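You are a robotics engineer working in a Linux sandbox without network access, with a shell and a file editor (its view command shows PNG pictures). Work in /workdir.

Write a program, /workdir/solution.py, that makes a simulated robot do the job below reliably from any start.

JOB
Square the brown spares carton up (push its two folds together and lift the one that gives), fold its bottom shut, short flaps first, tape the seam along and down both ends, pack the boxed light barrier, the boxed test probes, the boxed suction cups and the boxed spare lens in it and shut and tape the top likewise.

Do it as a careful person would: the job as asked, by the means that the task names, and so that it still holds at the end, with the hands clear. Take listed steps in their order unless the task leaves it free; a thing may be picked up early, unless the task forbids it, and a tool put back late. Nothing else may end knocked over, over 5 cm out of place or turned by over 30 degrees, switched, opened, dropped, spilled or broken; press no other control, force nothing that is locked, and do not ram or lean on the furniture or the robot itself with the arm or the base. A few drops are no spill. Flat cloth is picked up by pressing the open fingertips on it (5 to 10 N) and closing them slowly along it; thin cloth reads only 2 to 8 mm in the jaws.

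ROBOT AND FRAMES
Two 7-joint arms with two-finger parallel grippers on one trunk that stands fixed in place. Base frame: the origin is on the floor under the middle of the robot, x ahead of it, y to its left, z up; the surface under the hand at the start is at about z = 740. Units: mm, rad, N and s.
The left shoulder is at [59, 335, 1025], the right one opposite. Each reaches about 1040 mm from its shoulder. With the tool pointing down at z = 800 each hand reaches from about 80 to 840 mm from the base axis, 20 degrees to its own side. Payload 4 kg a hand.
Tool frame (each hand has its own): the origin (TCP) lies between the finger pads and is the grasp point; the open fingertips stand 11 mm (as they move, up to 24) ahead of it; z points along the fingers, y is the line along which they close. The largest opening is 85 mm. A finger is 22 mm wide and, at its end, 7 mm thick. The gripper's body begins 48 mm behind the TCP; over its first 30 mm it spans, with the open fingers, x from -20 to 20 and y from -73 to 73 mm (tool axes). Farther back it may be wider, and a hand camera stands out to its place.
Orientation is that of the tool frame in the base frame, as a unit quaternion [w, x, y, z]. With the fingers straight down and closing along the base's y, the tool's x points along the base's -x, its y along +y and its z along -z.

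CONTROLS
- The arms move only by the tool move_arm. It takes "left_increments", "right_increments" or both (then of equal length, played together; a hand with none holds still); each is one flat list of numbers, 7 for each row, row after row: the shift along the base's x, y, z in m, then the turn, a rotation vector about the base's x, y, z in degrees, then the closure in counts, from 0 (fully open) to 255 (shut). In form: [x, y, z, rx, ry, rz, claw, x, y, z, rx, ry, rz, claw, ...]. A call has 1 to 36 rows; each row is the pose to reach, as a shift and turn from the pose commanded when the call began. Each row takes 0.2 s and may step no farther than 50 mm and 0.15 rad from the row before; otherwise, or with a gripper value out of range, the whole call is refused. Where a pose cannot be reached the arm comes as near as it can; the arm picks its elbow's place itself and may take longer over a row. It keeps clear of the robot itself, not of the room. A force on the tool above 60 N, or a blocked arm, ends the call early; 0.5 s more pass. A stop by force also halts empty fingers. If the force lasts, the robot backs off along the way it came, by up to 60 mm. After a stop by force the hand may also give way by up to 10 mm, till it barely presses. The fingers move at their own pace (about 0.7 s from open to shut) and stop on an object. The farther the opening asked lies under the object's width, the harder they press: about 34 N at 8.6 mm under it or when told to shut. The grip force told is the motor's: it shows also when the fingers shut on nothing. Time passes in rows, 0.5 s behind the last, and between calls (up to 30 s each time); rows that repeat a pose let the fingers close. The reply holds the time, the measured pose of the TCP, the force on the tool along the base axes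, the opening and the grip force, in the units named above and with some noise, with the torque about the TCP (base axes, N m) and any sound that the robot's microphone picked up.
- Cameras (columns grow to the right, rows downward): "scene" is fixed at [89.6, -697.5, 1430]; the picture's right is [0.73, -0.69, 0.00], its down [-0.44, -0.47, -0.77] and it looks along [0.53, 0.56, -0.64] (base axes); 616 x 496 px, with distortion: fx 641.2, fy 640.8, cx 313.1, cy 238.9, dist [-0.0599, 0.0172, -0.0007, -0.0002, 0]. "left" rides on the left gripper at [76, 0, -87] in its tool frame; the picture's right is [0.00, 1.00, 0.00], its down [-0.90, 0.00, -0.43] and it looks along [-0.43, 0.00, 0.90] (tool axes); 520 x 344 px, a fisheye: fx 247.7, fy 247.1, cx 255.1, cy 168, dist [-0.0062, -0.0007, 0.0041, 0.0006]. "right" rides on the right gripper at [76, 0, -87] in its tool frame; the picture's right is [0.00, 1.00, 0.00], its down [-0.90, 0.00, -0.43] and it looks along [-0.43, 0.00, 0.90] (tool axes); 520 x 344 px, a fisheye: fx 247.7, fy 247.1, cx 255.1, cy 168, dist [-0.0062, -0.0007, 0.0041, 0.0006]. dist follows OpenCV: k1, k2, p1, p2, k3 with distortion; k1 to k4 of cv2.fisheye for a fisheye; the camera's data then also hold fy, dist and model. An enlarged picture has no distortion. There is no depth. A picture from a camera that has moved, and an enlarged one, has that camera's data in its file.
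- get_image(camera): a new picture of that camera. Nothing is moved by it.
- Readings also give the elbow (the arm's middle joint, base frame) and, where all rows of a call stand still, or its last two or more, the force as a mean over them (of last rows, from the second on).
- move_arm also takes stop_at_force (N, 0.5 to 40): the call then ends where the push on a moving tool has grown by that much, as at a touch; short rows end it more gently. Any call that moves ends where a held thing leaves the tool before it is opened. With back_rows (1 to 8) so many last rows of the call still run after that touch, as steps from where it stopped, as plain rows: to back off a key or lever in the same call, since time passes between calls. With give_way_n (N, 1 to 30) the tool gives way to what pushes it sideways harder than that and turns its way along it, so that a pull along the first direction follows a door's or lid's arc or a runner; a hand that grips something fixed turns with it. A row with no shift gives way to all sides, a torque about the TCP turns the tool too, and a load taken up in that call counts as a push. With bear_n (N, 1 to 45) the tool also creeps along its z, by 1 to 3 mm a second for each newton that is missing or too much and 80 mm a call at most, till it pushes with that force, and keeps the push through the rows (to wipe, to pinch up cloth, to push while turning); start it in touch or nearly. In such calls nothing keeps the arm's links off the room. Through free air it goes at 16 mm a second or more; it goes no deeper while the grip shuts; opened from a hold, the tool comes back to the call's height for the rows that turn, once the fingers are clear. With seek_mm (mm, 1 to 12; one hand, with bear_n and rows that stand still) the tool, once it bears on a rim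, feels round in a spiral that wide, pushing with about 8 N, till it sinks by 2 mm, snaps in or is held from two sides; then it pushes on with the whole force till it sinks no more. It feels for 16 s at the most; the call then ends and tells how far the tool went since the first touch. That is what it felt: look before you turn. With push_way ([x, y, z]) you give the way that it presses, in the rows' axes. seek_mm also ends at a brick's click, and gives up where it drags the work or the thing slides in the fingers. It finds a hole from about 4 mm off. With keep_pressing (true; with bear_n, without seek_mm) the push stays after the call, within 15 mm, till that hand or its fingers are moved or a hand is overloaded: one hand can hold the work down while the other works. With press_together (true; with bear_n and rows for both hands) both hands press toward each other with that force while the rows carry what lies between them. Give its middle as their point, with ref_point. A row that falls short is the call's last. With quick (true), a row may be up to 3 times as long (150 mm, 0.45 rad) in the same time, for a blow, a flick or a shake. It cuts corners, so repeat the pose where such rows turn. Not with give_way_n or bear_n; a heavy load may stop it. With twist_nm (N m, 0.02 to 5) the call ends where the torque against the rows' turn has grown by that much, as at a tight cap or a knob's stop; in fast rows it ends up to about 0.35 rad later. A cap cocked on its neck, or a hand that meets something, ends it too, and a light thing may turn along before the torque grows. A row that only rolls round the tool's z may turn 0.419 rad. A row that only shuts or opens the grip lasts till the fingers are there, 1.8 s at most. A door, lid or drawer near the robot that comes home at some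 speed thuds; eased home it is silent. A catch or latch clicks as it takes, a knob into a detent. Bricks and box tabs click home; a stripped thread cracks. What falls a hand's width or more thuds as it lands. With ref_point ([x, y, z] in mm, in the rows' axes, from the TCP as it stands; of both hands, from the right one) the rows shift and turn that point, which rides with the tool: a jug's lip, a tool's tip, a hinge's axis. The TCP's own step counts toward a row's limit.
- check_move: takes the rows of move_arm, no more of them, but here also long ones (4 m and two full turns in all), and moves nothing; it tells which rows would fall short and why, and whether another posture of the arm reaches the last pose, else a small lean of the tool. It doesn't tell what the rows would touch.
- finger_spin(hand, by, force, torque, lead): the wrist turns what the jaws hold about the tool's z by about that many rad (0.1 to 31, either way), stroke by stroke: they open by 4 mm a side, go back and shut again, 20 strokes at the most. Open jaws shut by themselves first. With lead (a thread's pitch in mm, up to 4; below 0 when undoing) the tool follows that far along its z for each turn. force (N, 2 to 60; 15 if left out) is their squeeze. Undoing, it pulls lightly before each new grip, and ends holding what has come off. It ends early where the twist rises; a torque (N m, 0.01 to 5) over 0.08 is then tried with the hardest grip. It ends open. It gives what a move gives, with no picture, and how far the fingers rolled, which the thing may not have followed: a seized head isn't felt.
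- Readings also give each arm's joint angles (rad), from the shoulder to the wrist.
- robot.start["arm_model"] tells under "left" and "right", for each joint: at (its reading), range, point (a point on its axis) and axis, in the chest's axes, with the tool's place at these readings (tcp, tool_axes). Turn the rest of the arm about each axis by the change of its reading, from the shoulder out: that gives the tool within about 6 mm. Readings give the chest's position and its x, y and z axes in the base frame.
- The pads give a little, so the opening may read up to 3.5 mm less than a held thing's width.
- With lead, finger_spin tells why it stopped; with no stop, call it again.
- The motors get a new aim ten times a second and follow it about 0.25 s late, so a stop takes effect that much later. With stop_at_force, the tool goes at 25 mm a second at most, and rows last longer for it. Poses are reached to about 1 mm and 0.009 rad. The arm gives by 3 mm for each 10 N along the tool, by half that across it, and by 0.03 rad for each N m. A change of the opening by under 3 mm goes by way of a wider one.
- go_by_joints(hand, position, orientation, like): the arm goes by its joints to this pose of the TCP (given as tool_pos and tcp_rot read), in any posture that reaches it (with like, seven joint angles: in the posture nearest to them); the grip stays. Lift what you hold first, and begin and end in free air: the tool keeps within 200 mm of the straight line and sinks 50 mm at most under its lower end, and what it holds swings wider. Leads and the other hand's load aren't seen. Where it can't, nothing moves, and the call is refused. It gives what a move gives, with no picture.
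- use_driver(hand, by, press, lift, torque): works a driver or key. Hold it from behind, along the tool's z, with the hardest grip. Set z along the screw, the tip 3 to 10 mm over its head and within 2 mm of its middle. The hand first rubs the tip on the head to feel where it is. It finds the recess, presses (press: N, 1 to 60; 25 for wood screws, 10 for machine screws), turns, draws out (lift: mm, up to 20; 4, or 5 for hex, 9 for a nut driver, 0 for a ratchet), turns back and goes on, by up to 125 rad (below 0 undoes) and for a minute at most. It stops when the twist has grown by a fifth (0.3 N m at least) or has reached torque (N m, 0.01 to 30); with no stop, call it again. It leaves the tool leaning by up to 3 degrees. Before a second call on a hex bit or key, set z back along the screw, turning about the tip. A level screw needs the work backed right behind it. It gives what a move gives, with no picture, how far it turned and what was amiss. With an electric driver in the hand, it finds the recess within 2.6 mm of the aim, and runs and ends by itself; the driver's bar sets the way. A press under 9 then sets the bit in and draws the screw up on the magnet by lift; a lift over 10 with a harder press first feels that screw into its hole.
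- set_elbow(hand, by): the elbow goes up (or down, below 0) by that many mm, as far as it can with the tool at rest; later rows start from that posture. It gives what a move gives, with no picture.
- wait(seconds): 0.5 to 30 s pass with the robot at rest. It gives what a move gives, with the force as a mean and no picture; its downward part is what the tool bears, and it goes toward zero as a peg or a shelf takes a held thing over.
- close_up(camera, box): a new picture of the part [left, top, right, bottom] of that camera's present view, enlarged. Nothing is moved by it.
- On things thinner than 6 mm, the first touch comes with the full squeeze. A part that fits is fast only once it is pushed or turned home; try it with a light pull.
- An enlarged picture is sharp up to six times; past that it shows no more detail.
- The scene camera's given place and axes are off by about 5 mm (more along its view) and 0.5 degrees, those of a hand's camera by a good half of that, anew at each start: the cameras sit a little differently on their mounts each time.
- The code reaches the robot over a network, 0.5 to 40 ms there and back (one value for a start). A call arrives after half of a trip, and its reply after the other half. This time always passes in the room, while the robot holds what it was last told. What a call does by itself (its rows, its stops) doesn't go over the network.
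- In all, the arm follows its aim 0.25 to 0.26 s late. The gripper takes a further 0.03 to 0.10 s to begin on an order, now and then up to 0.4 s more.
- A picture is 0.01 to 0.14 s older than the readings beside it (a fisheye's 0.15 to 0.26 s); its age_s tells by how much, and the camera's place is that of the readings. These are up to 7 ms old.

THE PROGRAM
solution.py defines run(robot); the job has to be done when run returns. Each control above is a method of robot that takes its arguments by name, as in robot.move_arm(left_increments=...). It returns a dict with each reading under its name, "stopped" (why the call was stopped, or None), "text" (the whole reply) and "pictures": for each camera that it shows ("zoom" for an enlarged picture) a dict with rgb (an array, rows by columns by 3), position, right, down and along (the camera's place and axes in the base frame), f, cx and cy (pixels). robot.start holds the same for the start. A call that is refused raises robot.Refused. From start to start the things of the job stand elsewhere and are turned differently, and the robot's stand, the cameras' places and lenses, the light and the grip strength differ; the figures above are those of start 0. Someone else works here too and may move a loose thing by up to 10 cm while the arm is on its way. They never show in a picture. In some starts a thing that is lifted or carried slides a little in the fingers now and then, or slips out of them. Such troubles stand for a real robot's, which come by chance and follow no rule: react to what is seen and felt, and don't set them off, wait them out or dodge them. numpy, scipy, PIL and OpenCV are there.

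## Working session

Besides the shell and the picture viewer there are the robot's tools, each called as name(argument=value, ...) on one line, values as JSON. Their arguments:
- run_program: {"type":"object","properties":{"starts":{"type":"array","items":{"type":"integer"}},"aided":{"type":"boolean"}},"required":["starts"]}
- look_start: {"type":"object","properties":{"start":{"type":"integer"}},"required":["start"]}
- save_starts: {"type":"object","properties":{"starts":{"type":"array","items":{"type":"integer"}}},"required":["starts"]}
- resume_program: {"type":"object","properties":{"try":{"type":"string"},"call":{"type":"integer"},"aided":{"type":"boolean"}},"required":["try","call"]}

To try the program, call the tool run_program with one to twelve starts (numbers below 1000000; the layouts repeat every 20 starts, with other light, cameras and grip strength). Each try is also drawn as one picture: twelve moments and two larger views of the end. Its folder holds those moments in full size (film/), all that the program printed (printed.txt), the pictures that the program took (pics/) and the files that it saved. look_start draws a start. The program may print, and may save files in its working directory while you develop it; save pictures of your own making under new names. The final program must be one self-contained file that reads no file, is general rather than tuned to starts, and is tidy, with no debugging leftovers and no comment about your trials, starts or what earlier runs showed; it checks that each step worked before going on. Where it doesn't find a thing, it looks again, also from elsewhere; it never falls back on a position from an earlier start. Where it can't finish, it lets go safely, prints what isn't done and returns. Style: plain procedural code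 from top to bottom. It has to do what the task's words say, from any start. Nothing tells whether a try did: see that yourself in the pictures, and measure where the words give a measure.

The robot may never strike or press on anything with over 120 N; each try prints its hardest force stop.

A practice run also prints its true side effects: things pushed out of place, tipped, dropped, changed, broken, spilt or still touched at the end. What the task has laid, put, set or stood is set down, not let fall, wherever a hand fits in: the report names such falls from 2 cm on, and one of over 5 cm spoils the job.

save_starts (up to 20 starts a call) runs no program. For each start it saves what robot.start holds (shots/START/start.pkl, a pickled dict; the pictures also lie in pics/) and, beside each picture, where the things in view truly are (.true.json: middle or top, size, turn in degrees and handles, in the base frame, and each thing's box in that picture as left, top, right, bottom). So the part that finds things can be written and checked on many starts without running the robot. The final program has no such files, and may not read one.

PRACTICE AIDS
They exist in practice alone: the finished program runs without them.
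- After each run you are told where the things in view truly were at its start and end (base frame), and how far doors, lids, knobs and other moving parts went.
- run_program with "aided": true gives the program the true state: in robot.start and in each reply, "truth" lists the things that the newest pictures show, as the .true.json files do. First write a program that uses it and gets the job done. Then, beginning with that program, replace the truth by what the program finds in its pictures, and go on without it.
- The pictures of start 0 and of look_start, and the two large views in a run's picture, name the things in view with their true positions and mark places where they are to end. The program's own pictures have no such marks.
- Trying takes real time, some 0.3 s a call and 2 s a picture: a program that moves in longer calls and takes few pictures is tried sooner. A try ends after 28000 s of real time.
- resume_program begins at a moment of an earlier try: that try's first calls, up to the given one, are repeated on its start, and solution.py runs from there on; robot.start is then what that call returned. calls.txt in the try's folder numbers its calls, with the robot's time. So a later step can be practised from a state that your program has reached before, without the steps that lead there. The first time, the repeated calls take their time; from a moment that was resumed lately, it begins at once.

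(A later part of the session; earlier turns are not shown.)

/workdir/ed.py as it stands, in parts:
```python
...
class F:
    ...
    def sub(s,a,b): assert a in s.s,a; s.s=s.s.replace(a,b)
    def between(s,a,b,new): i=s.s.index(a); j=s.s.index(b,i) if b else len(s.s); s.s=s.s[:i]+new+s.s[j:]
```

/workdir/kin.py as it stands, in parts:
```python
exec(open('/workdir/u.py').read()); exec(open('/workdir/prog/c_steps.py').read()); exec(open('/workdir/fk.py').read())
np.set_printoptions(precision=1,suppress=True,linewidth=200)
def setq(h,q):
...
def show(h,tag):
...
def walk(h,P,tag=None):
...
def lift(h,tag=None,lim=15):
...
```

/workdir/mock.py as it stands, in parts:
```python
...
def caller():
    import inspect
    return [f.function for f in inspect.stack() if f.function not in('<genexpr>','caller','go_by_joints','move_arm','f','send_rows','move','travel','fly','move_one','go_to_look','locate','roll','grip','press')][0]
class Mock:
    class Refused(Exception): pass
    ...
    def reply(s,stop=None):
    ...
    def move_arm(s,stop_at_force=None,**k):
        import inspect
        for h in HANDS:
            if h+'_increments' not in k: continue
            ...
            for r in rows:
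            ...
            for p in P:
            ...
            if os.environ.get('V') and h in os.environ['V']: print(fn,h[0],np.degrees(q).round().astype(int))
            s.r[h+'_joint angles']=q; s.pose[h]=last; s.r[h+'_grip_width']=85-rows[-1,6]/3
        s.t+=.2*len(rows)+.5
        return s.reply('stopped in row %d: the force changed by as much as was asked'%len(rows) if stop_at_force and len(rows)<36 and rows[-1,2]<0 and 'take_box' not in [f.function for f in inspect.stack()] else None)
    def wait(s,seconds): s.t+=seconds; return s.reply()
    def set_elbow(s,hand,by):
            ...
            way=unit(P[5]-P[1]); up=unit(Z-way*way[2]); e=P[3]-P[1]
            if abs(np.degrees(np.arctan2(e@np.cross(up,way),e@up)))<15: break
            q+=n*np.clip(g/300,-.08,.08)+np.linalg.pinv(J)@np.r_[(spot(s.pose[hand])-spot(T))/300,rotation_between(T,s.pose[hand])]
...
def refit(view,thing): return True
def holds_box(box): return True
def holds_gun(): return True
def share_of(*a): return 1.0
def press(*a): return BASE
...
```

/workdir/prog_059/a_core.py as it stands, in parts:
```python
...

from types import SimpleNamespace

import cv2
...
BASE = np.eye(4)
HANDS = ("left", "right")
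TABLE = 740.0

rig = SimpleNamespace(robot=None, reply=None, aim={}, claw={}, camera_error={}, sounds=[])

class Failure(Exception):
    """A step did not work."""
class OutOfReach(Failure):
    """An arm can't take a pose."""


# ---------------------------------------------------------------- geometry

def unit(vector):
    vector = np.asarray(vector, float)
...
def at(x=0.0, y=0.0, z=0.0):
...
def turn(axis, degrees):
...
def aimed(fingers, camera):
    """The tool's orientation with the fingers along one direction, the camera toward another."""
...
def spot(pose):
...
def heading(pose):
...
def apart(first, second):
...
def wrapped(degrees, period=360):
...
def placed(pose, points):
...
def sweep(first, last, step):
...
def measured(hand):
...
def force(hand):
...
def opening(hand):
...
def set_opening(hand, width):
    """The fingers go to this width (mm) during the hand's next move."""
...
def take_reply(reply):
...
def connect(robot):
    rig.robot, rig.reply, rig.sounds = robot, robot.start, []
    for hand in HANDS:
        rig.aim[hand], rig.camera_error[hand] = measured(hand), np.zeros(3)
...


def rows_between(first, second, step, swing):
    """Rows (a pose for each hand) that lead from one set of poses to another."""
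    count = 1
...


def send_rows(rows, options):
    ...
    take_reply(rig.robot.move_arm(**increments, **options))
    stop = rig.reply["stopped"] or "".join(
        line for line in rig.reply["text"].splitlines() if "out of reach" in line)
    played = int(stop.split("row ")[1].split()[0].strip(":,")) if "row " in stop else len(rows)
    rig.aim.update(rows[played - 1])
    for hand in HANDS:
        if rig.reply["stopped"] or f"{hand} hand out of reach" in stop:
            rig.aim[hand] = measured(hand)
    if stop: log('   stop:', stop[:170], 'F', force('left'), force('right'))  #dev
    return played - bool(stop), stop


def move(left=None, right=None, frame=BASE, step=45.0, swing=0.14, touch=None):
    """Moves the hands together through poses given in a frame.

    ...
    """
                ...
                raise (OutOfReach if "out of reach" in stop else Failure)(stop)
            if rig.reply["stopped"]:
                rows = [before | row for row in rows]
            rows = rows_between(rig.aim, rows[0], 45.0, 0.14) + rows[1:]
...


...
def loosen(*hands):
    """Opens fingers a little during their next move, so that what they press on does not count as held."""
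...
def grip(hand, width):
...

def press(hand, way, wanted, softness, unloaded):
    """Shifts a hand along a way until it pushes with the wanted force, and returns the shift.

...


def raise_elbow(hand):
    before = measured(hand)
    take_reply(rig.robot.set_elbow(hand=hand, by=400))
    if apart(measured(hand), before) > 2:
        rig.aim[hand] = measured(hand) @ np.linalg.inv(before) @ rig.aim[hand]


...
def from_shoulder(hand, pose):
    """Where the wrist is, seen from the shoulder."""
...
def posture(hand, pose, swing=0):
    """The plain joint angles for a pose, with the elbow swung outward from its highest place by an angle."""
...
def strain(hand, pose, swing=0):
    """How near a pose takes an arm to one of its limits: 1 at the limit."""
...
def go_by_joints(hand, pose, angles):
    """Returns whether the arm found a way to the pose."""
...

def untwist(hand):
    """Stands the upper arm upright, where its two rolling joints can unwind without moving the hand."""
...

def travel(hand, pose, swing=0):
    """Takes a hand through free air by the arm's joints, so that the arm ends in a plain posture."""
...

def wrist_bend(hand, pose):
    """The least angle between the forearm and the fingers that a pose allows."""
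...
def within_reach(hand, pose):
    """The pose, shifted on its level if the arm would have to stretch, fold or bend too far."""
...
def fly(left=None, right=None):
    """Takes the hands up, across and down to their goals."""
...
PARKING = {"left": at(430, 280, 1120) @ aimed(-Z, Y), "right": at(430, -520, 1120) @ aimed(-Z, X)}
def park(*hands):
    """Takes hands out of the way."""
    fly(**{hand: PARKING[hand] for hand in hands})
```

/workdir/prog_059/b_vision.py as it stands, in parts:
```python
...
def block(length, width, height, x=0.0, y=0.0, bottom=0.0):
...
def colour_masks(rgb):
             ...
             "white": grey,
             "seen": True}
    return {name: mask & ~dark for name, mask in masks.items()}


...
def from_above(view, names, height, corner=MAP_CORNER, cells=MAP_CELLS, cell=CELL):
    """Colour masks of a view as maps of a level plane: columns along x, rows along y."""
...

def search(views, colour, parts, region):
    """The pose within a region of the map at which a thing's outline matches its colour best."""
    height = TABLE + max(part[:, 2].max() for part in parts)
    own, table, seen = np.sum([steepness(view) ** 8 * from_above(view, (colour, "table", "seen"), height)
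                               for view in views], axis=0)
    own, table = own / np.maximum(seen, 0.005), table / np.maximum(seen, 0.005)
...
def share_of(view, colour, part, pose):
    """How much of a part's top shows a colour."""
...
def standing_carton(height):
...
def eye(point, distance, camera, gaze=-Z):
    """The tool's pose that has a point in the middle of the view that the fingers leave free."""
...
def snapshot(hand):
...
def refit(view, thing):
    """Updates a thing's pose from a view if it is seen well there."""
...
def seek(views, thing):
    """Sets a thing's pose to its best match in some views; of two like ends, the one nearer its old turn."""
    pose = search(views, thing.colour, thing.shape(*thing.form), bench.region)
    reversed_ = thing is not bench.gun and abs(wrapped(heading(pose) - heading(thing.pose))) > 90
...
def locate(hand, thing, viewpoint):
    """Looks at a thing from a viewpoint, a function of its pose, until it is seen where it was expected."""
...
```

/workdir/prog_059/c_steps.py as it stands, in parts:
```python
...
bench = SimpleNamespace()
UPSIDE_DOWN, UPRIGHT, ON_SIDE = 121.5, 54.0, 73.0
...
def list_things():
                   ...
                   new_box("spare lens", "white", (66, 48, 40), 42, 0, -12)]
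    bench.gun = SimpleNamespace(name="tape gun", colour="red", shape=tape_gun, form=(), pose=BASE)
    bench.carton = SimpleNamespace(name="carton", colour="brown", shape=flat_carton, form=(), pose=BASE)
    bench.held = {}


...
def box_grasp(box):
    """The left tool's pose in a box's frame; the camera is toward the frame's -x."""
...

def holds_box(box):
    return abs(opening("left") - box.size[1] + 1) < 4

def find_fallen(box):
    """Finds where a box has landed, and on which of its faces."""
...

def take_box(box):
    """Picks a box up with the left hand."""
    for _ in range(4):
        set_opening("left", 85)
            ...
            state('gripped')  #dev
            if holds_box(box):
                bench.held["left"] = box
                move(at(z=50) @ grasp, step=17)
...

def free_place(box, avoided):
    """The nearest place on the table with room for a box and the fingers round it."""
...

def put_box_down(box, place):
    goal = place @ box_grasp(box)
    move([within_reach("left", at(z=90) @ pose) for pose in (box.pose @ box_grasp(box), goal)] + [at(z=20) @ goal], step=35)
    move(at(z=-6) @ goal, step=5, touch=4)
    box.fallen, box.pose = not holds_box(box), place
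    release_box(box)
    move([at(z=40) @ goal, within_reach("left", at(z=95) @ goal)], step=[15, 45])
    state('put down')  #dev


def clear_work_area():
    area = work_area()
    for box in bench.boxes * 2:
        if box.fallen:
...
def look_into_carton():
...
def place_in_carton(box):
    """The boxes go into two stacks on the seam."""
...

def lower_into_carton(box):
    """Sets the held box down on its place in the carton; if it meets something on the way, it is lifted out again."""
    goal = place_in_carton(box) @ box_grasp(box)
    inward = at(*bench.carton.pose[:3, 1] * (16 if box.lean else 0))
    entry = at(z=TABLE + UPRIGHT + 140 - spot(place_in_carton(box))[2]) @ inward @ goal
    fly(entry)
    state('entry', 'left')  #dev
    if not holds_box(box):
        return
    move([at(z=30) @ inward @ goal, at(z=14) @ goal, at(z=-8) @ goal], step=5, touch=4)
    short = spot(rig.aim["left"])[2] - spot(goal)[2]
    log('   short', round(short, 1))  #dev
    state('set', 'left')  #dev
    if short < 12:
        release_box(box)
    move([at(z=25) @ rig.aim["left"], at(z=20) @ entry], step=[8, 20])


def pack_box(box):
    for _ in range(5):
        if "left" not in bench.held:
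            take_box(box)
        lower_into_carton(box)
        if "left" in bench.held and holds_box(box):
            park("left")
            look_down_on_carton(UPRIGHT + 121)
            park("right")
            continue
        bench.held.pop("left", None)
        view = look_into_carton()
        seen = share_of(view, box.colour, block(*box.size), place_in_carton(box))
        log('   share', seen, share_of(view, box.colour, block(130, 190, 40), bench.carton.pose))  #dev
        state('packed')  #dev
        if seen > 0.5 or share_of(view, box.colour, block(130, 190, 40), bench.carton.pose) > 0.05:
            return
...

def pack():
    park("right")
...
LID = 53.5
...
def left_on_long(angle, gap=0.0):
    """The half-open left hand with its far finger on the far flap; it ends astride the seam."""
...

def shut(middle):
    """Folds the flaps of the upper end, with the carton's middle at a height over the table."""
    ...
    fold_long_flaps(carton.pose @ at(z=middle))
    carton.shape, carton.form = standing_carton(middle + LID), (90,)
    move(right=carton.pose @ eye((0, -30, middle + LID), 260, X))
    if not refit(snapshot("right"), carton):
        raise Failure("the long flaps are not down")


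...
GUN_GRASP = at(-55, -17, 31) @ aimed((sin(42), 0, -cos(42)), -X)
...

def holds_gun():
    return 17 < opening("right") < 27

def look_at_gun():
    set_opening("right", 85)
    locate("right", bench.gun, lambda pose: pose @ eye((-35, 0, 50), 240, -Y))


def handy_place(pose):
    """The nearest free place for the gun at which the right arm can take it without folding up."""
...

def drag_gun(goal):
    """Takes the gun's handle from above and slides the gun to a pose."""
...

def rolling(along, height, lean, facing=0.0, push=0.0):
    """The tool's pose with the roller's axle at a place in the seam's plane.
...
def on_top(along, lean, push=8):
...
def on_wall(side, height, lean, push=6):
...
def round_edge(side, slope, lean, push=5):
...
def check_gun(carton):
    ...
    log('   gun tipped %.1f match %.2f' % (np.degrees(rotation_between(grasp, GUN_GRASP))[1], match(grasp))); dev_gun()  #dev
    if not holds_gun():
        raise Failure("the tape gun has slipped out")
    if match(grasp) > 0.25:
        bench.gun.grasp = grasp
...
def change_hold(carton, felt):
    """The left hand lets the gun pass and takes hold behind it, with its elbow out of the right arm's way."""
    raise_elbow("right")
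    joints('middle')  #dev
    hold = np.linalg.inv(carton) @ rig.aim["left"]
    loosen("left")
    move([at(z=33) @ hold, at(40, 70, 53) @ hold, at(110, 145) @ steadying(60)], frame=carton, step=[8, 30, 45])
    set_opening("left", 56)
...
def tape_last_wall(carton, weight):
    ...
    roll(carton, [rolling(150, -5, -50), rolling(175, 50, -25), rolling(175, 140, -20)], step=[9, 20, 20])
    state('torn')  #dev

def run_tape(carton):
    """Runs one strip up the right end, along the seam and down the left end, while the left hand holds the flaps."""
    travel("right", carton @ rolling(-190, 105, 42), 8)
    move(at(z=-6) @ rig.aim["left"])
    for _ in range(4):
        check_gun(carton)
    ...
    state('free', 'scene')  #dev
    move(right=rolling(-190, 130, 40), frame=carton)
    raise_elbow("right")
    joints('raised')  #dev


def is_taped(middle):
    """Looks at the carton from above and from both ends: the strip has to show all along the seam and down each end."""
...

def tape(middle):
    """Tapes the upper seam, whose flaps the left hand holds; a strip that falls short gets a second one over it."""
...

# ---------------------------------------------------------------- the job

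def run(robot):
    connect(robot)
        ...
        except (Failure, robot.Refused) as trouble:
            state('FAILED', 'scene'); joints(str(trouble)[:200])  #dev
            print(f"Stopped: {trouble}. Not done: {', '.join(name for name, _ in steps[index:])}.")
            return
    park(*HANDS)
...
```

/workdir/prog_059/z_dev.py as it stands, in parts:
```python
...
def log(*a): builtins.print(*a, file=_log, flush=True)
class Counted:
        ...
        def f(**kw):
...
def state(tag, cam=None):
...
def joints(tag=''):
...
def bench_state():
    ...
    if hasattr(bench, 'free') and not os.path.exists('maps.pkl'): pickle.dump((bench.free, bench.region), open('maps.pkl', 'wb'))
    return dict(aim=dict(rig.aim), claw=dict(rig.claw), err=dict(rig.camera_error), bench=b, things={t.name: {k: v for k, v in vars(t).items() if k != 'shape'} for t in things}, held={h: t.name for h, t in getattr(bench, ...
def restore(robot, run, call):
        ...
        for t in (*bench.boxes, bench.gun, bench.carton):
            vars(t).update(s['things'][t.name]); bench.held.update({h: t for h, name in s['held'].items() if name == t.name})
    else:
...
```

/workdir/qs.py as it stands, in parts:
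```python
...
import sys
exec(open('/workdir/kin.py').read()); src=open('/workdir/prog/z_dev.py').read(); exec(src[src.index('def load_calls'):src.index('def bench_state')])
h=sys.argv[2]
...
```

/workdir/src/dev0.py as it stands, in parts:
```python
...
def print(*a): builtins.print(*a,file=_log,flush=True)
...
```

View /workdir/v/a.png

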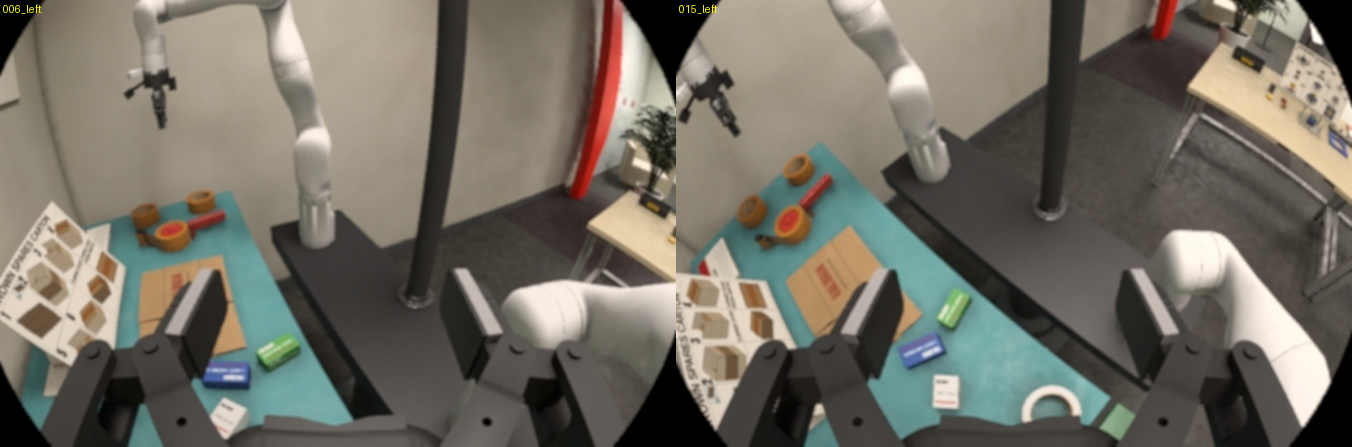

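```bash
cd /workdir; python3 qs.py runs/059_start54 right 142 186 | cut -c1-100 | awk 'NR<4 || NR>7' | cut -c1-120; cat fk.py
```

```text
143 go_by_ [ 551. -500. 1090.] z [ 0.6  0.6 -0.5] [-60  29 -15  90 -56  75  64] sw 8 wrist [ 305. -3
145 move_a [ 551. -499. 1090.] z [ 0.6  0.6 -0.5] [-60  29 -15  90 -56  75  64] sw 9 wrist [ 305. -3
148 move_a [ 531. -426.  983.] z [ 0.6  0.6 -0.5] [-57  32 -17 110 -62  59  82] sw 10 wrist [ 293. -
153 move_a [ 457. -146. 1125.] z [ 0.7  0.1 -0.7] [-54 -31 -59 116 -36  37  27] sw -48 wrist [174. 1
154 set_el [ 457. -146. 1125.] z [ 0.7  0.1 -0.7] [-10 -10 -43 116  27  33 -34] sw -12 wrist [175. 1
157 move_a [ 423.  -17. 1111.] z [ 0.8 -0.2 -0.6] [ 28  25 -61 100  73  90 -77] sw 27 wrist [121. 36
159 set_el [ 422.  -17. 1111.] z [ 0.8 -0.2 -0.6] [ 68  14  -4 102  58  70 -68] sw 2 wrist [122. 369
160 move_a [ 398.   77. 1044.] z [ 0.8 -0.3 -0.4] [ 79  39  -3  86  63  88 -66] sw 4 wrist [ 81. 520
161 move_a [ 398.   77. 1044.] z [ 0.8 -0.3 -0.4] [ 79  39  -3  86  63  88 -66] sw 4 wrist [ 81. 520
162 move_a [ 398.   76. 1044.] z [ 0.8 -0.3 -0.4] [ 79  38  -3  86  63  87 -67] sw 4 wrist [ 80. 518
163 move_a [ 398.   74. 1044.] z [ 0.8 -0.3 -0.4] [ 79  38  -3  87  63  87 -67] sw 3 wrist [ 80. 516
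164 move_a [ 399.   72. 1021.] z [ 0.8 -0.3 -0.4] [ 79  40  -3  88  63  86 -69] sw 4 wrist [ 82. 517
165 move_a [ 399.   70. 1022.] z [ 0.8 -0.3 -0.4] [ 79  40  -3  89  63  86 -70] sw 4 wrist [ 82. 513
166 move_a [ 401.   68. 1005.] z [ 0.8 -0.4 -0.4] [ 79  41  -3  89  64  85 -71] sw 4 wrist [ 84. 515
167 move_a [ 401.   67. 1006.] z [ 0.8 -0.3 -0.4] [ 79  41  -3  90  64  85 -72] sw 3 wrist [ 83. 511
168 move_a [ 401.   66. 1006.] z [ 0.8 -0.3 -0.4] [ 78  40  -3  91  64  84 -72] sw 3 wrist [ 84. 508
169 move_a [ 401.   64. 1006.] z [ 0.8 -0.3 -0.4] [ 78  40  -3  91  64  84 -72] sw 3 wrist [ 83. 506
170 move_a [ 402.   61. 1000.] z [ 0.8 -0.4 -0.4] [ 78  41  -3  91  64  84 -72] sw 3 wrist [ 85. 508
171 move_a [ 412.   26. 1198.] z [ 0.8 -0.1 -0.7] [ 67  11  -7  85  50  76 -59] sw 3 wrist [120. 377
174 move_a [ 550. -497. 1119.] z [ 0.6  0.6 -0.5] [ 88 -57  86  88  10  59  11] sw 71 wrist [ 313. -
175 set_el [ 550. -497. 1120.] z [ 0.6  0.6 -0.5] [116 -27 161  87 -50  79  59] sw 7 wrist [ 313. -3
176 go_by_ [ 445. -378. 1240.] z [ 0.6  0.6 -0.5] [102   0 156  97 -56  95  52] sw -4 wrist [ 208. -
177 go_by_ [ 445. -378. 1240.] z [ 0.6  0.6 -0.5] [  7  -1  56  98 -56  91  50] sw 2 wrist [ 207. -2
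178 go_by_ [ 364. -475. 1021.] z [ 0.6  0.4 -0.7] [-64   7   1 122 -48  69 -55] sw 0 wrist [ 126. -2
179 move_a [ 363. -475.  796.] z [ 0.6  0.4 -0.7] [-68  43  -3 136 -79  42  -2] sw 3 wrist [ 125. -2
180 move_a [ 364. -474.  770.] z [ 0.6  0.4 -0.7] [-68  49  -4 135 -83  42   5] sw 4 wrist [ 124. -2
181 move_a [ 364. -474.  770.] z [ 0.6  0.4 -0.7] [-68  48  -4 135 -83  41   4] sw 3 wrist [ 126. -2
182 move_a [ 364. -475.  899.] z [ 0.6  0.4 -0.7] [-60  24   6 133 -61  55 -28] sw -1 wrist [ 126. -
183 move_a [ 364. -474. 1040.] z [ 0.6  0.4 -0.7] [-57   5   9 120 -47  72 -58] sw -0 wrist [ 127. -
184 go_by_ [ 338. -402. 1040.] z [ 0.1 -0.2 -1. ] [ -8  -7  -2 116   9  65 -53] sw -0 wrist [244. -1
185 move_a [ 338. -401.  930.] z [ 0.1 -0.2 -1. ] [ -8   2  -3 131  14  41 -60] sw 0 wrist [244. -15
# The left arm's joints with all readings zero; the right arm is its mirror image.
JOINT_POINTS = np.array([[60, 330, 896.5], [60, 335.4, 1024.9], [60, 341.8, 1235.3], [60, 335.4, 1445.6],
                         [60, 329, 1654.1], [60, 328.9, 1760], [60, 328.7, 1927.4]])
JOINT_AXES = np.array([-Z, Y, Z, Y, Z, Y, Z])
UPPER_ARM, FOREARM = 421.0, 314.0


def forward_kinematics(hand, angles):
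    """The tool's pose, and each joint's point and axis."""
    side = side_of(hand)
    chain, points, axes = np.eye(4), [], []
    for point, axis, angle in zip(JOINT_POINTS * (1, side, 1), JOINT_AXES * (side, 1, side), angles):
        points.append(placed(chain, point))
        axes.append(chain[:3, :3] @ axis)
        chain = chain @ at(*point) @ turn(axis, np.degrees(angle)) @ at(*-point)
    return chain @ at(60, 328.7 * side, 2069.5) @ turn(Z, 180), np.array(points), np.array(axes)


def joints_after(hand, poses):
    """The joint angles that the arm would have after these poses, were there no limits."""
    angles = np.array(rig.reply[hand + "_joint angles"])
    last = rig.aim
    for pose in poses:
        for row in rows_between(last, {hand: pose}, 40.0, 0.15):
            for _ in range(2):
                tool, points, axes = forward_kinematics(hand, angles)
                error = np.r_[(spot(row[hand]) - spot(tool)) / 300, rotation_between(tool, row[hand])]
                jacobian = np.r_[np.cross(axes, spot(tool) - points).T / 300, axes.T]
                angles += jacobian.T @ np.linalg.solve(jacobian @ jacobian.T + 0.003 * np.eye(6), error)
        last = {hand: pose}
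    return angles


def elbow_swing(hand):
    """How far the elbow is swung outward from its highest place, in degrees."""
    way = unit(from_shoulder(hand, measured(hand)))
    up = unit(Z - way * way[2])
    elbow = rig.reply[hand + "_elbow"] - JOINT_POINTS[1] * (1, side_of(hand), 1)
    return np.degrees(np.arctan2(elbow @ np.cross(up, way) * side_of(hand), elbow @ up))
```

```bash
cd /workdir; grep -h "q middle" runs/059*/log.txt runs/056*/log.txt | cut -c48-; cat > e1.py <<'EOF'
exec(open('/workdir/kin.py').read())
bench.gun=SimpleNamespace(grasp=GUN_GRASP)
for y in(-190,-147):
  for yaw in (10,):
    for mid in (UPRIGHT,UPSIDE_DOWN):
      for lim in (15,25):
        C=at(455,y,TABLE+mid)@turn(Z,yaw); h='right'; p=C@rolling(-190,105,42); q=posture(h,p,12); q=np.array([q[0]+np.pi,-q[1],q[2]+np.pi,*q[3:]]); setq(h,q)
        print('y',y,'mid',mid,'lim',lim); show(h,'start')
        Q=walk(h,[C@p for p in [rolling(-135,-10,42),on_wall(-1,32,42)]+[round_edge(-1,s,s*.6-12) for s in sweep(90,0,7.5)]+[on_top(15,-10)]]); m=Q[:,[0,2]].max(0)
        lift(h,'raise',lim); Q=walk(h,[C@on_top(80,-30)],'80'); lift(h,'raise',3)
        Q=walk(h,[C@p for p in [round_edge(1,s,-30-s/4) for s in sweep(0,90,10)]+[on_wall(1,-10,-53),rolling(150,-5,-50)]],'wall'); print('   max',m)
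EOF
python3 e1.py | grep -v "^   start"| cut -c1-100
```

```text
] [-16 -17 -36 121   6  26  -8]
] [-38 -10 -70 128  49  21 -63]
] [-18 -17 -40 123  13  23 -17]
] [-45 -18 -71 131  35  11 -49]
] [ -5 -15 -29 123  16  24 -17]
] [-45 -15 -74 129  43  17 -58]
] [-23 -17 -42 118   1  29  -3]
] [-41 -10 -72 125  40  24 -53]
] [-10 -10 -43 116  27  33 -34]
] [ -65  -10 -104  120   44   30  -63]
] [ -3 -14 -27 121  15  27 -14]
] [-18 -18 -36 122   3  25  -4]
] [-12 -16 -34 122  12  24 -13]
] [  3 -14 -25 122  27  27 -29]
y -190 mid 54.0 lim 15
   raise    [162  11 132 132  52  19 -63] sw -16 elbow [ -17. -289. 1437.] wrist [ 217. -178. 1259.]
   80       [116  28  63 113  42  43 -65] sw -28 elbow [ -20. -145. 1395.] wrist [ 182.   22. 1221.]
   raise    [ 78  18  10 112  62  62 -83] sw -3 elbow [  93. -201. 1424.] wrist [ 182.   22. 1221.]
   wall     [ 85  49   8  87  58  78 -76] sw -5 elbow [  94.  -12. 1299.] wrist [ 151.  201. 1074.]
   max [119.9 158.2]
y -190 mid 54.0 lim 25
   raise    [147  18 123 132  24  14 -35] sw -26 elbow [ -42. -245. 1424.] wrist [ 217. -178. 1259.]
   80       [123  38  81 114  20  35 -44] sw -44 elbow [ -76. -102. 1351.] wrist [ 182.   22. 1221.]
   raise    [ 78  18   9 112  62  62 -83] sw -2 elbow [  93. -201. 1424.] wrist [ 182.   22. 1221.]
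   wall     [ 85  49   8  87  58  78 -77] sw -5 elbow [  95.  -12. 1299.] wrist [ 151.  201. 1074.]
   max [119.9 158.2]
y -190 mid 121.5 lim 15
   raise    [182  14 152 122  33  31 -39] sw -17 elbow [ -45. -316. 1433.] wrist [ 217. -178. 1327.]
   80       [198 -24 112 106  75  90 -82] sw 26 elbow [ 211. -265. 1412.] wrist [ 182.   22. 1288.]
   raise    [234 -13 163 105  63  71 -74] sw 2 elbow [ 101. -244. 1435.] wrist [ 182.   22. 1288.]
   wall     [248 -44 164  85  70  92 -74] sw 10 elbow [ 150.  -52. 1328.] wrist [ 151.  201. 1142.]
   max [115.2 155.6]
y -190 mid 121.5 lim 25
   raise    [162  19 140 122  14  27 -21] sw -26 elbow [ -67. -271. 1422.] wrist [ 217. -178. 1326.]
   80       [128  33  87 107  21  45 -38] sw -43 elbow [ -74. -139. 1375.] wrist [ 182.   22. 1288.]
   raise    [ 81  13  12 105  57  68 -71] sw -2 elbow [  81. -237. 1435.] wrist [ 182.   22. 1288.]
   wall     [ 86  43  10  84  56  81 -68] sw -6 elbow [  84.  -42. 1330.] wrist [ 151.  201. 1142.]
   max [115.2 155.6]
y -147 mid 54.0 lim 15
   raise    [148  10 109 128  54  25 -72] sw -15 elbow [   2. -277. 1439.] wrist [ 217. -135. 1259.]
   80       [112  32  59 106  37  46 -62] sw -30 elbow [ -19. -118. 1380.] wrist [ 182.   65. 1221.]
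   raise    [ 78  23   8 105  60  65 -81] sw -2 elbow [  98. -170. 1412.] wrist [ 182.   65. 1221.]
   wall     [ 85  54   7  76  57  82 -72] sw -4 elbow [  97.    7. 1274.] wrist [ 151.  244. 1074.]
   max [121.3 156. ]
y -147 mid 54.0 lim 25
   raise    [140  17 108 128  34  19 -51] sw -25 elbow [ -30. -236. 1425.] wrist [ 217. -135. 1259.]
   80       [117  37  70 106  26  42 -52] sw -39 elbow [ -50.  -97. 1357.] wrist [ 182.   65. 1221.]
   raise    [ 79  23   8 105  60  64 -81] sw -3 elbow [  98. -170. 1412.] wrist [ 182.   65. 1221.]
   wall     [ 85  54   7  76  56  82 -72] sw -4 elbow [  97.    7. 1274.] wrist [ 151.  244. 1074.]
   max [121.3 156. ]
y -147 mid 121.5 lim 15
   raise    [174  11 137 119  38  35 -50] sw -16 elbow [ -23. -305. 1437.] wrist [ 217. -135. 1327.]
   80       [207 -29 116  99  77  95 -82] sw 29 elbow [ 230. -227. 1396.] wrist [ 182.   65. 1288.]
   raise    [241 -18 168  98  62  74 -73] sw 2 elbow [ 108. -208. 1425.] wrist [ 182.   65. 1288.]
   wall     [253 -48 169  74  68  92 -69] sw 7 elbow [ 134.  -25. 1305.] wrist [ 151.  244. 1142.]
   max [115. 152.]
y -147 mid 121.5 lim 25
   raise    [157  17 126 119  22  31 -35] sw -26 elbow [ -51. -265. 1426.] wrist [ 217. -135. 1326.]
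   80       [121  33  76  99  24  51 -43] sw -39 elbow [ -52. -126. 1375.] wrist [ 182.   65. 1288.]
   raise    [ 79  18   9  98  56  71 -70] sw -2 elbow [  89. -203. 1425.] wrist [ 182.   65. 1288.]
   wall     [ 85  48   8  74  56  85 -64] sw -5 elbow [  91.  -18. 1305.] wrist [ 151.  244. 1142.]
   max [115. 152.]
```

```bash
cd /workdir; cat > e1.py <<'EOF'
from ed import F
with F('prog/a_core.py') as f:
    f.sub('from types import SimpleNamespace\n', 'from contextlib import suppress\nfrom types import SimpleNamespace\n')
    f.sub('claw={}, camera_error={}, sounds=[])', 'claw={}, held={}, camera_error={}, sounds=[])')
    f.sub('''    """An arm can't take a pose."""
''', '''    """An arm can't take a pose."""


class Slipped(Failure):
    """A held thing has left the fingers."""
''')
    f.sub('''    rig.robot, rig.reply, rig.sounds = robot, robot.start, []
''', '''    rig.robot, rig.reply, rig.held, rig.sounds = robot, robot.start, {}, []
''')
    f.sub('''def rows_between(''', '''def hold(hand, thing):
    """From now on every move checks that the thing is still in the fingers."""
    rig.held[hand], thing.width = thing, opening(hand)


def check_hold():
    for hand, thing in list(rig.held.items()):
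        if opening(hand) < thing.width - 5:
            del rig.held[hand]
            thing.fallen = True
            state('SLIPPED', 'scene'); log('   ', thing.name, spot(measured(hand)))  #dev
            raise Slipped(f"the {thing.name} has slipped out of the fingers")


def rows_between(''')
    f.sub('''force('left'), force('right'))  #dev
    return played''', '''force('left'), force('right'))  #dev
    check_hold()
    return played''')
    f.sub('''def press(hand''', '''def release(hand, width):
    rig.held.pop(hand, None)
    grip(hand, width)


def press(hand''')
    f.sub('''def raise_elbow(hand):
    before = measured(hand)
    take_reply(rig.robot.set_elbow(hand=hand, by=400))
''', '''def raise_elbow(hand, height=1500):
    before = measured(hand)
    take_reply(rig.robot.set_elbow(hand=hand, by=float(np.clip(height - rig.reply[hand + "_elbow"][2], 10, 400))))
''')
    f.between('''    if rig.reply["stopped"]:
        rig.aim.update({hand: measured(hand) for hand in HANDS})''', '''def untwist''', '''    stop = rig.reply["stopped"]
    rig.aim.update({hand: measured(hand) for hand in HANDS} if stop else {hand: pose})
    if stop: log('   stop:', stop[:170])  #dev
    check_hold()
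    if stop and "left the tool" not in stop:
        raise Failure(stop)
    return not stop


''')
    f.sub('''def wrist_bend(''', '''def travel_twisted(hand, pose, swing):
    """Like travel, but with the upper arm turned half round, which leaves it room to lean over to its other side."""
    angles = posture(hand, pose, swing)
    if not go_by_joints(hand, pose, angles * (1, -1, 1, 1, 1, 1, 1) + np.pi * np.array([1, 0, 1, 0, 0, 0, 0])):
        travel(hand, pose, swing)


def wrist_bend(''')
    f.sub('''    fly(**{hand: PARKING[hand] for hand in hands})
''', '''    fly(**{hand: PARKING[hand] for hand in hands})


def back_off(*hands):
    """Draws hands back from whatever they touch."""
    for hand in hands:
        if hand not in rig.held:
            set_opening(hand, max(opening(hand) + 4, 30))
    with suppress(OutOfReach):
        move(**{hand: [rig.aim[hand], at(z=15) @ rig.aim[hand] @ at(z=-40)] for hand in hands}, step=10)
''')
with F('prog/b_vision.py') as f:
    f.sub('''             "seen": True}
''', '''             "seen": True}
    masks["ground"] = masks["table"] | masks["brown"]
''')
    f.sub('''def search(views, colour, parts, region):''', '''def search(views, colour, backdrop, parts, region):''')
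    f.sub('''from_above(view, (colour, "table", "seen"), height)
''', '''from_above(view, (colour, backdrop, "seen"), height)
''')
    f.sub('''search(views, thing.colour, thing.shape''', '''search(views, thing.colour, "ground" if thing.fallen else "table", thing.shape''')
with F('prog/c_steps.py') as f:
    f.sub('''shape=tape_gun, form=(), pose=BASE)''', '''shape=tape_gun, form=(), pose=BASE, fallen=False)''')
    f.sub('''shape=flat_carton, form=(), pose=BASE)
    bench.held = {}
''', '''shape=flat_carton, form=(), pose=BASE, fallen=False)
''')
    f.between('''def holds_box(box):''', '''def find_fallen''', '')
    f.between('''            if holds_box(box):
                bench.held["left"] = box''', '''def free_place''', '''            if abs(opening("left") - box.size[1] + 1) < 4:
                hold("left", box)
                move(at(z=50) @ grasp, step=17)
                state('lifted')  #dev
                return
        box.fallen = True
        release("left", box.size[1] + 18)
        move(at(z=95) @ grasp, step=25)
    raise Failure(f"the {box.name} can't be picked up")


''')
    f.between('''def put_box_down''', '''    move([at(z=40) @ goal, within''', '''def put_box_down(box, place):
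    goal = place @ box_grasp(box)
    if spot(rig.aim["left"])[2] > 900:
        fly(within_reach("left", at(z=90) @ goal))
    move([within_reach("left", at(z=max(spot(goal)[2] + 90 - spot(pose)[2], 0)) @ pose)
          for pose in (rig.aim["left"], goal)] + [at(z=28) @ goal], step=35)
    move(at(z=-6) @ goal, step=5, touch=4)
    box.pose = place
    release("left", box.size[1] + 9)
''')
    f.sub('''    for box in bench.boxes * 2:''', '''    for box in bench.boxes * 3:''')
    f.sub('''            take_box(box)
            put_box_down(box, free_place(box, area))
''', '''            with suppress(Slipped):
                take_box(box)
                put_box_down(box, free_place(box, area))
''')
    f.between('''def lower_into_carton''', '''def pack():''', '''def lower_into_carton(box):
    """Sets the held box down in the carton; if it would stand out over the rim, it is lifted out again."""
    place = place_in_carton(box)
    goal, floor = place @ box_grasp(box), spot(place)[2] - TABLE
    inward = at(*bench.carton.pose[:3, 1] * (16 if box.lean else 0))
    entry = at(z=UPRIGHT + 145 - floor) @ inward @ goal
    fly(entry)
    state('entry')  #dev
    move([at(z=30) @ inward @ goal, at(z=14) @ goal, at(z=-floor) @ goal], step=5, touch=4)
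    short = spot(rig.aim["left"])[2] - spot(goal)[2]
    log('   short', round(short, 1))  #dev
    state('set')  #dev
    if floor + short + box.size[2] < UPRIGHT + 44:
        release("left", box.size[1] + 9)
    move([at(z=25) @ rig.aim["left"], at(z=15) @ entry], step=[8, 20])


def pack_box(box):
    for _ in range(5):
        with suppress(Slipped):
            take_box(box)
            lower_into_carton(box)
            if rig.held:
                put_box_down(box, box.pose)
        view = look_into_carton()
        log('   share', share_of(view, box.colour, block(*box.size), place_in_carton(box)), share_of(view, box.colour, block(130, 190, 40), bench.carton.pose))  #dev
        state('packed')  #dev
        if share_of(view, box.colour, block(130, 190, 40), bench.carton.pose) > 0.05:
            return
        box.fallen = True
    raise Failure(f"the {box.name} does not go in")


''')
    f.between('''def holds_gun():''', '''def look_at_gun''', '')
    f.sub('''    locate("right", bench.gun, lambda pose: pose @ eye((-35, 0, 50), 240, -Y))
''', '''    locate("right", bench.gun, lambda pose: eye(placed(pose, (-35, 0, 50)), 240, unit((1, -6, 0))))


def gun_near(pose, distance, degrees):
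    return apart(bench.gun.pose, pose) < distance and abs(wrapped(heading(bench.gun.pose) - heading(pose))) < degrees
''')
    f.between('''def drag_gun(goal):''', '''def rolling(''', '''def grip_gun(grasp):
    """Comes down on the gun's handle and shuts the fingers; returns whether they hold it."""
    tool = bench.gun.pose @ grasp
    set_opening("right", 52)
    fly(right=at(z=65) @ tool)
    move(right=tool, step=5, touch=8)
    if apart(rig.aim["right"], tool) < 7:
        grip("right", 0)
        if 17 < opening("right") < 27:
            hold("right", bench.gun)
            bench.gun.grasp = grasp
            return True
    leave_gun()
    return False


def leave_gun():
    release("right", 52)
    move(right=[at(z=40) @ rig.aim["right"], at(z=90) @ rig.aim["right"]], step=[15, 25])


def set_gun_down(place):
    tool = place @ bench.gun.grasp
    travel("right", within_reach("right", at(z=250) @ tool))
    move(right=at(z=35) @ tool, step=30)
    move(right=at(z=-8) @ tool, step=5, touch=5)
    bench.gun.pose = place
    leave_gun()
    state('gun down'); joints()  #dev


def lift_gun():
    move(right=[at(z=40) @ rig.aim["right"], within_reach("right", at(z=250) @ rig.aim["right"])], step=[10, 45])
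    state('gun up'); joints()  #dev


def shift_gun(goal):
    """Takes the gun's handle from above and slides the gun to a pose, or carries it there if that is far."""
    start = bench.gun.pose
    grasp = min((at(-45, -17, 31) @ aimed(-Z, camera) for camera in (X, -X)),
                key=lambda grasp: max(strain("right", pose @ grasp) for pose in (start, goal)))
    if not grip_gun(grasp):
        return
    if gun_near(goal, 160, 40):
        move(right=[at(z=1) @ pose @ grasp for pose in (start, goal)], step=12, swing=0.05)
        bench.gun.pose = goal
        leave_gun()
    else:
        lift_gun()
        set_gun_down(goal)
    state('shifted')  #dev


def take_gun():
    handy = handy_place(bench.gun.home)
    for _ in range(6):
        with suppress(Slipped):
            if np.linalg.norm(from_shoulder("right", bench.gun.pose @ GUN_GRASP)) < 260 or not gun_near(handy, 40, 15):
                shift_gun(handy)
            elif grip_gun(GUN_GRASP):
                lift_gun()
                return
        look_at_gun()
    raise Failure("the tape gun can't be picked up")


def return_gun():
    """Leaves the gun where it lay."""
    gun = bench.gun
    for _ in range(5):
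        with suppress(Slipped):
            if "right" in rig.held:
                set_gun_down(gun.pose)
            look_at_gun()
            if gun_near(gun.home, 20, 10):
                return
            shift_gun(gun.home)
    raise Failure("the tape gun can't be put back")


''')
    f.sub('''    if not holds_gun():
        raise Failure("the tape gun has slipped out")
''', '')
    f.sub('''    raise_elbow("right")
    joints('middle')''', '''    raise_elbow("right", 1424)
    joints('middle')''')
    f.sub('''    hold = np.linalg.inv(carton) @ rig.aim["left"]
    loosen("left")
    move([at(z=33) @ hold, at(40, 70, 53) @ hold,''', '''    first = np.linalg.inv(carton) @ rig.aim["left"]
    loosen("left")
    move([at(z=33) @ first, at(40, 70, 53) @ first,''')
    f.sub('''    travel("right", carton @ rolling(-190, 105, 42), 8)
    move(at(z=-6) @ rig.aim["left"])
''', '''    travel_twisted("right", carton @ rolling(-190, 105, 42), 14)
    joints('twisted')  #dev
    move(at(z=-13) @ left_on_long(97), frame=carton)
''')
    f.sub('''    move(right=rolling(-190, 130, 40), frame=carton)
    raise_elbow("right")
    joints('raised')  #dev
''', '''    travel("right", carton @ rolling(-30, 150, 10))
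    joints('over')  #dev
''')
    f.sub('''    state('torn')  #dev''', '''    state('torn'); joints()  #dev''')
    f.between('''def tape(middle):''', '''# ---------------------------------------------------------------- the job''', '''def holds_flaps(middle):
    return apart(rig.aim["left"], bench.carton.pose @ at(z=middle) @ left_on_long(97)) < 25


def tape(middle):
    """Tapes the upper seam, whose flaps the left hand holds; a strip that falls short gets another one over it."""
    park("right")
    look_at_gun()
    bench.gun.home = bench.gun.pose
    for _ in range(4):
        carton = bench.carton.pose @ at(z=middle)
        if not holds_flaps(middle):
            set_opening("left", 55)
            fly(carton @ at(z=40) @ left_on_long(97))
            move(at(z=-7) @ left_on_long(97), frame=carton, step=8)
        take_gun()
        try:
            run_tape(carton)
        except Failure as trouble:
            log('   TROUBLE', trouble); state('trouble', 'scene')  #dev
            back_off("right")
            if not holds_flaps(middle):
                back_off("left")
                park("left")
            with suppress(Slipped):
                move(right=within_reach("right", at(z=TABLE + middle + 330 - spot(rig.aim["right"])[2]) @ rig.aim["right"]))
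        if holds_flaps(middle):
            return_gun()
            check_long_flaps(middle)
        else:
            return_gun()
            park(*HANDS)
            if is_taped(middle):
                return
            log('   NOT TAPED')  #dev
        look_at_gun()
    raise Failure("the tape does not go on")


''')
    f.sub('''    carton.shape, carton.form = standing_carton(middle + LID), (90,)
    move(right=carton.pose @ eye((0, -30, middle + LID), 260, X))
    if not refit(snapshot("right"), carton):
        raise Failure("the long flaps are not down")
''', '''    check_long_flaps(middle)
''')
    f.sub('''def shut(middle):''', '''def check_long_flaps(middle):
    carton = bench.carton
    carton.shape, carton.form = standing_carton(middle + LID), (90,)
    fly(right=carton.pose @ eye((0, -30, middle + LID), 260, X))
    if not refit(snapshot("right"), carton):
        raise Failure("the long flaps are not down")


def shut(middle):''')
    f.sub('''def run(robot):''', '''def let_go():
    """Puts down what the hands hold and takes them out of the way, as far as that can be done."""
    with suppress(Failure, rig.robot.Refused):
        if (force("left") - force("right"))[1] > 16:
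            move(*[at(z=-110) @ rig.aim[hand] for hand in HANDS], step=5, touch=5)
        back_off(*HANDS)
    with suppress(Failure, rig.robot.Refused):
        if "left" in rig.held:
            put_box_down(rig.held["left"], rig.held["left"].pose)
        park("left")
    with suppress(Failure, rig.robot.Refused):
        if "right" in rig.held:
            move(right=within_reach("right", at(z=max(1150 - spot(rig.aim["right"])[2], 0)) @ rig.aim["right"]))
            return_gun()
        park("right")


def run(robot):''')
    f.sub('''joints(str(trouble)[:200])  #dev
''', '''joints(str(trouble)[:200])  #dev
            let_go()
''')
with F('prog/z_dev.py') as f:
    f.sub('''held={h: t.name for h, t in getattr(bench, 'held', {}).items()}''', '''held={h: t.name for h, t in rig.held.items()}''')
    f.sub('''bench.held.update(''', '''rig.held.update(''')
with F('mock.py') as f:
    f.sub('''def holds_box(box): return True
def holds_gun(): return True
''', '''def check_hold(): pass
''')
    f.sub('''s.r[h+'_grip_width']=85-rows[-1,6]/3''', '''s.r[h+'_grip_width']=22 if h=='right' and rows[-1,6]==255 else 85-rows[-1,6]/3+9*(fn=='take_box')''')
    f.sub('''and 'take_box' not in [f.function for f in inspect.stack()] else None''', '''and fn not in('take_box','grip_gun') else None''')
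    f.sub("'locate','roll','grip','press')][0]\nclass", "'locate','roll','grip','press','release')][0]\nclass")
    f.sub('''if abs(np.degrees(np.arctan2(e@np.cross(up,way),e@up)))<15: break''', '''if abs(np.degrees(np.arctan2(e@np.cross(up,way),e@up)))<4 or P[3][2]>s.r[hand+'_elbow'][2]+by: break''')
EOF
python3 e1.py && ./mk.sh a_core.py b_vision.py c_steps.py z_dev.py && grep -n "holds_box\|holds_gun\|bench.held\|release_box\|gun_home" solution.py; V=right python3 mock.py 8 | grep -A70 "^tape\|look_at_gun" | tail -75 | cut -c1-110 | head -48
```

```text
reach_for_ends r [-24  42   4  91 -37  82 -34]
carry r [-21  43   3  98 -40  73 -32]
carry r [-23  42   3 102 -46  68 -34]
carry r [-25  43   5 100 -44  71 -33]
carry r [-49  44 -13 132 -82  51  48]
carry r [-17  65   3  68 -33 101 -79]
carry r [-20  66   4  65 -32 104 -78]
leave_ends r [-33  28  -3  84 -37  93 -54]
reach_for_ends r [-33  30  -3  86 -36  91 -52]
reach_for_ends r JOINTS [-28  30   6  86 -39  93 -49] dq 9 sink 0 dev 0
reach_for_ends r [-27  45   4  99 -43  71 -32]
carry r [-52  51 -17 133 -85  47  56]
carry r [-18  68  -1  63 -31 101 -82]
carry r [-21  69   0  60 -30 104 -81]
carry r [-32  47 -11 103 -40  58 -37]
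carry r [-30  49 -11  98 -33  64 -36]
carry r [-32  50  -9  94 -31  67 -35]
leave_ends r [-34  32 -10  78 -31  98 -52]
park r JOINTS [-27  14   0  77   0  89  27] dq 80 sink 0 dev 16
look_down_on_carton r JOINTS [ 24   0   1 108   3  62 -15] dq 51 sink 0 dev 39
look_down_on_carton r [ 24   0   1 108   3  62 -15]
fold_short_flaps r JOINTS [ 9 13  0 93  0 74  2] dq 16 sink 0 dev 4
fold_short_flaps r [  8  16   0 101   0  63   2]
fold_short_flaps r [ 19  28  -1 111   1  41 -10]
fold_long_flaps r [ 16  26   0 114   0  40  -7]
fold_long_flaps r [ 9 12  1 97  0 70  3]
check_long_flaps r [ 9 11  1 95  0 74  3]
check_long_flaps r JOINTS [ 18  -1   1 110   2  60  -8] dq 15 sink 0 dev 2
check_long_flaps r [ 18   1   1 114   2  53  -9]
park r [ 18  -1   1 110   2  60  -8]
park r JOINTS [-27  14   0  77   0  89  27] dq 45 sink 0 dev 34
look_at_gun r JOINTS [ -9   5   0 104  12  68 -75] dq 102 sink 0 dev 4
look_at_gun r [ -9  13   1 118  15  47 -80]
grip_gun r [ -9   5   0 104  12  68 -75]
grip_gun r JOINTS [-62   3   0 121 -51  57 -74] dq 62 sink 30 dev 39
grip_gun r [-65  33  -4 138 -93  39 -13]
grip_gun r [ -63   47   -1  138 -108   42    7]
grip_gun r [ -63   47   -1  138 -108   42    7]
lift_gun r [-64   4  -2 124 -53  55 -70]
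travel_twisted r JOINTS [104 -33 156 102 -52  68  75] dq 167 sink 0 dev 169
check_gun r [104 -33 156 102 -52  68  75]
start_tape r [118 -39 159 103 -39  62  69]
start_tape r [117 -35 159 101 -38  66  65]
start_tape r [136   8 137 117  -6  40  16]
start_tape r [132  10 123 117   3  40   0]
start_tape r [126  13 104 114   4  44 -14]
change_hold r [204 -32 122  95  62  93 -76]
tape_last_wall r [247 -50 171  70  54  98 -62]
```

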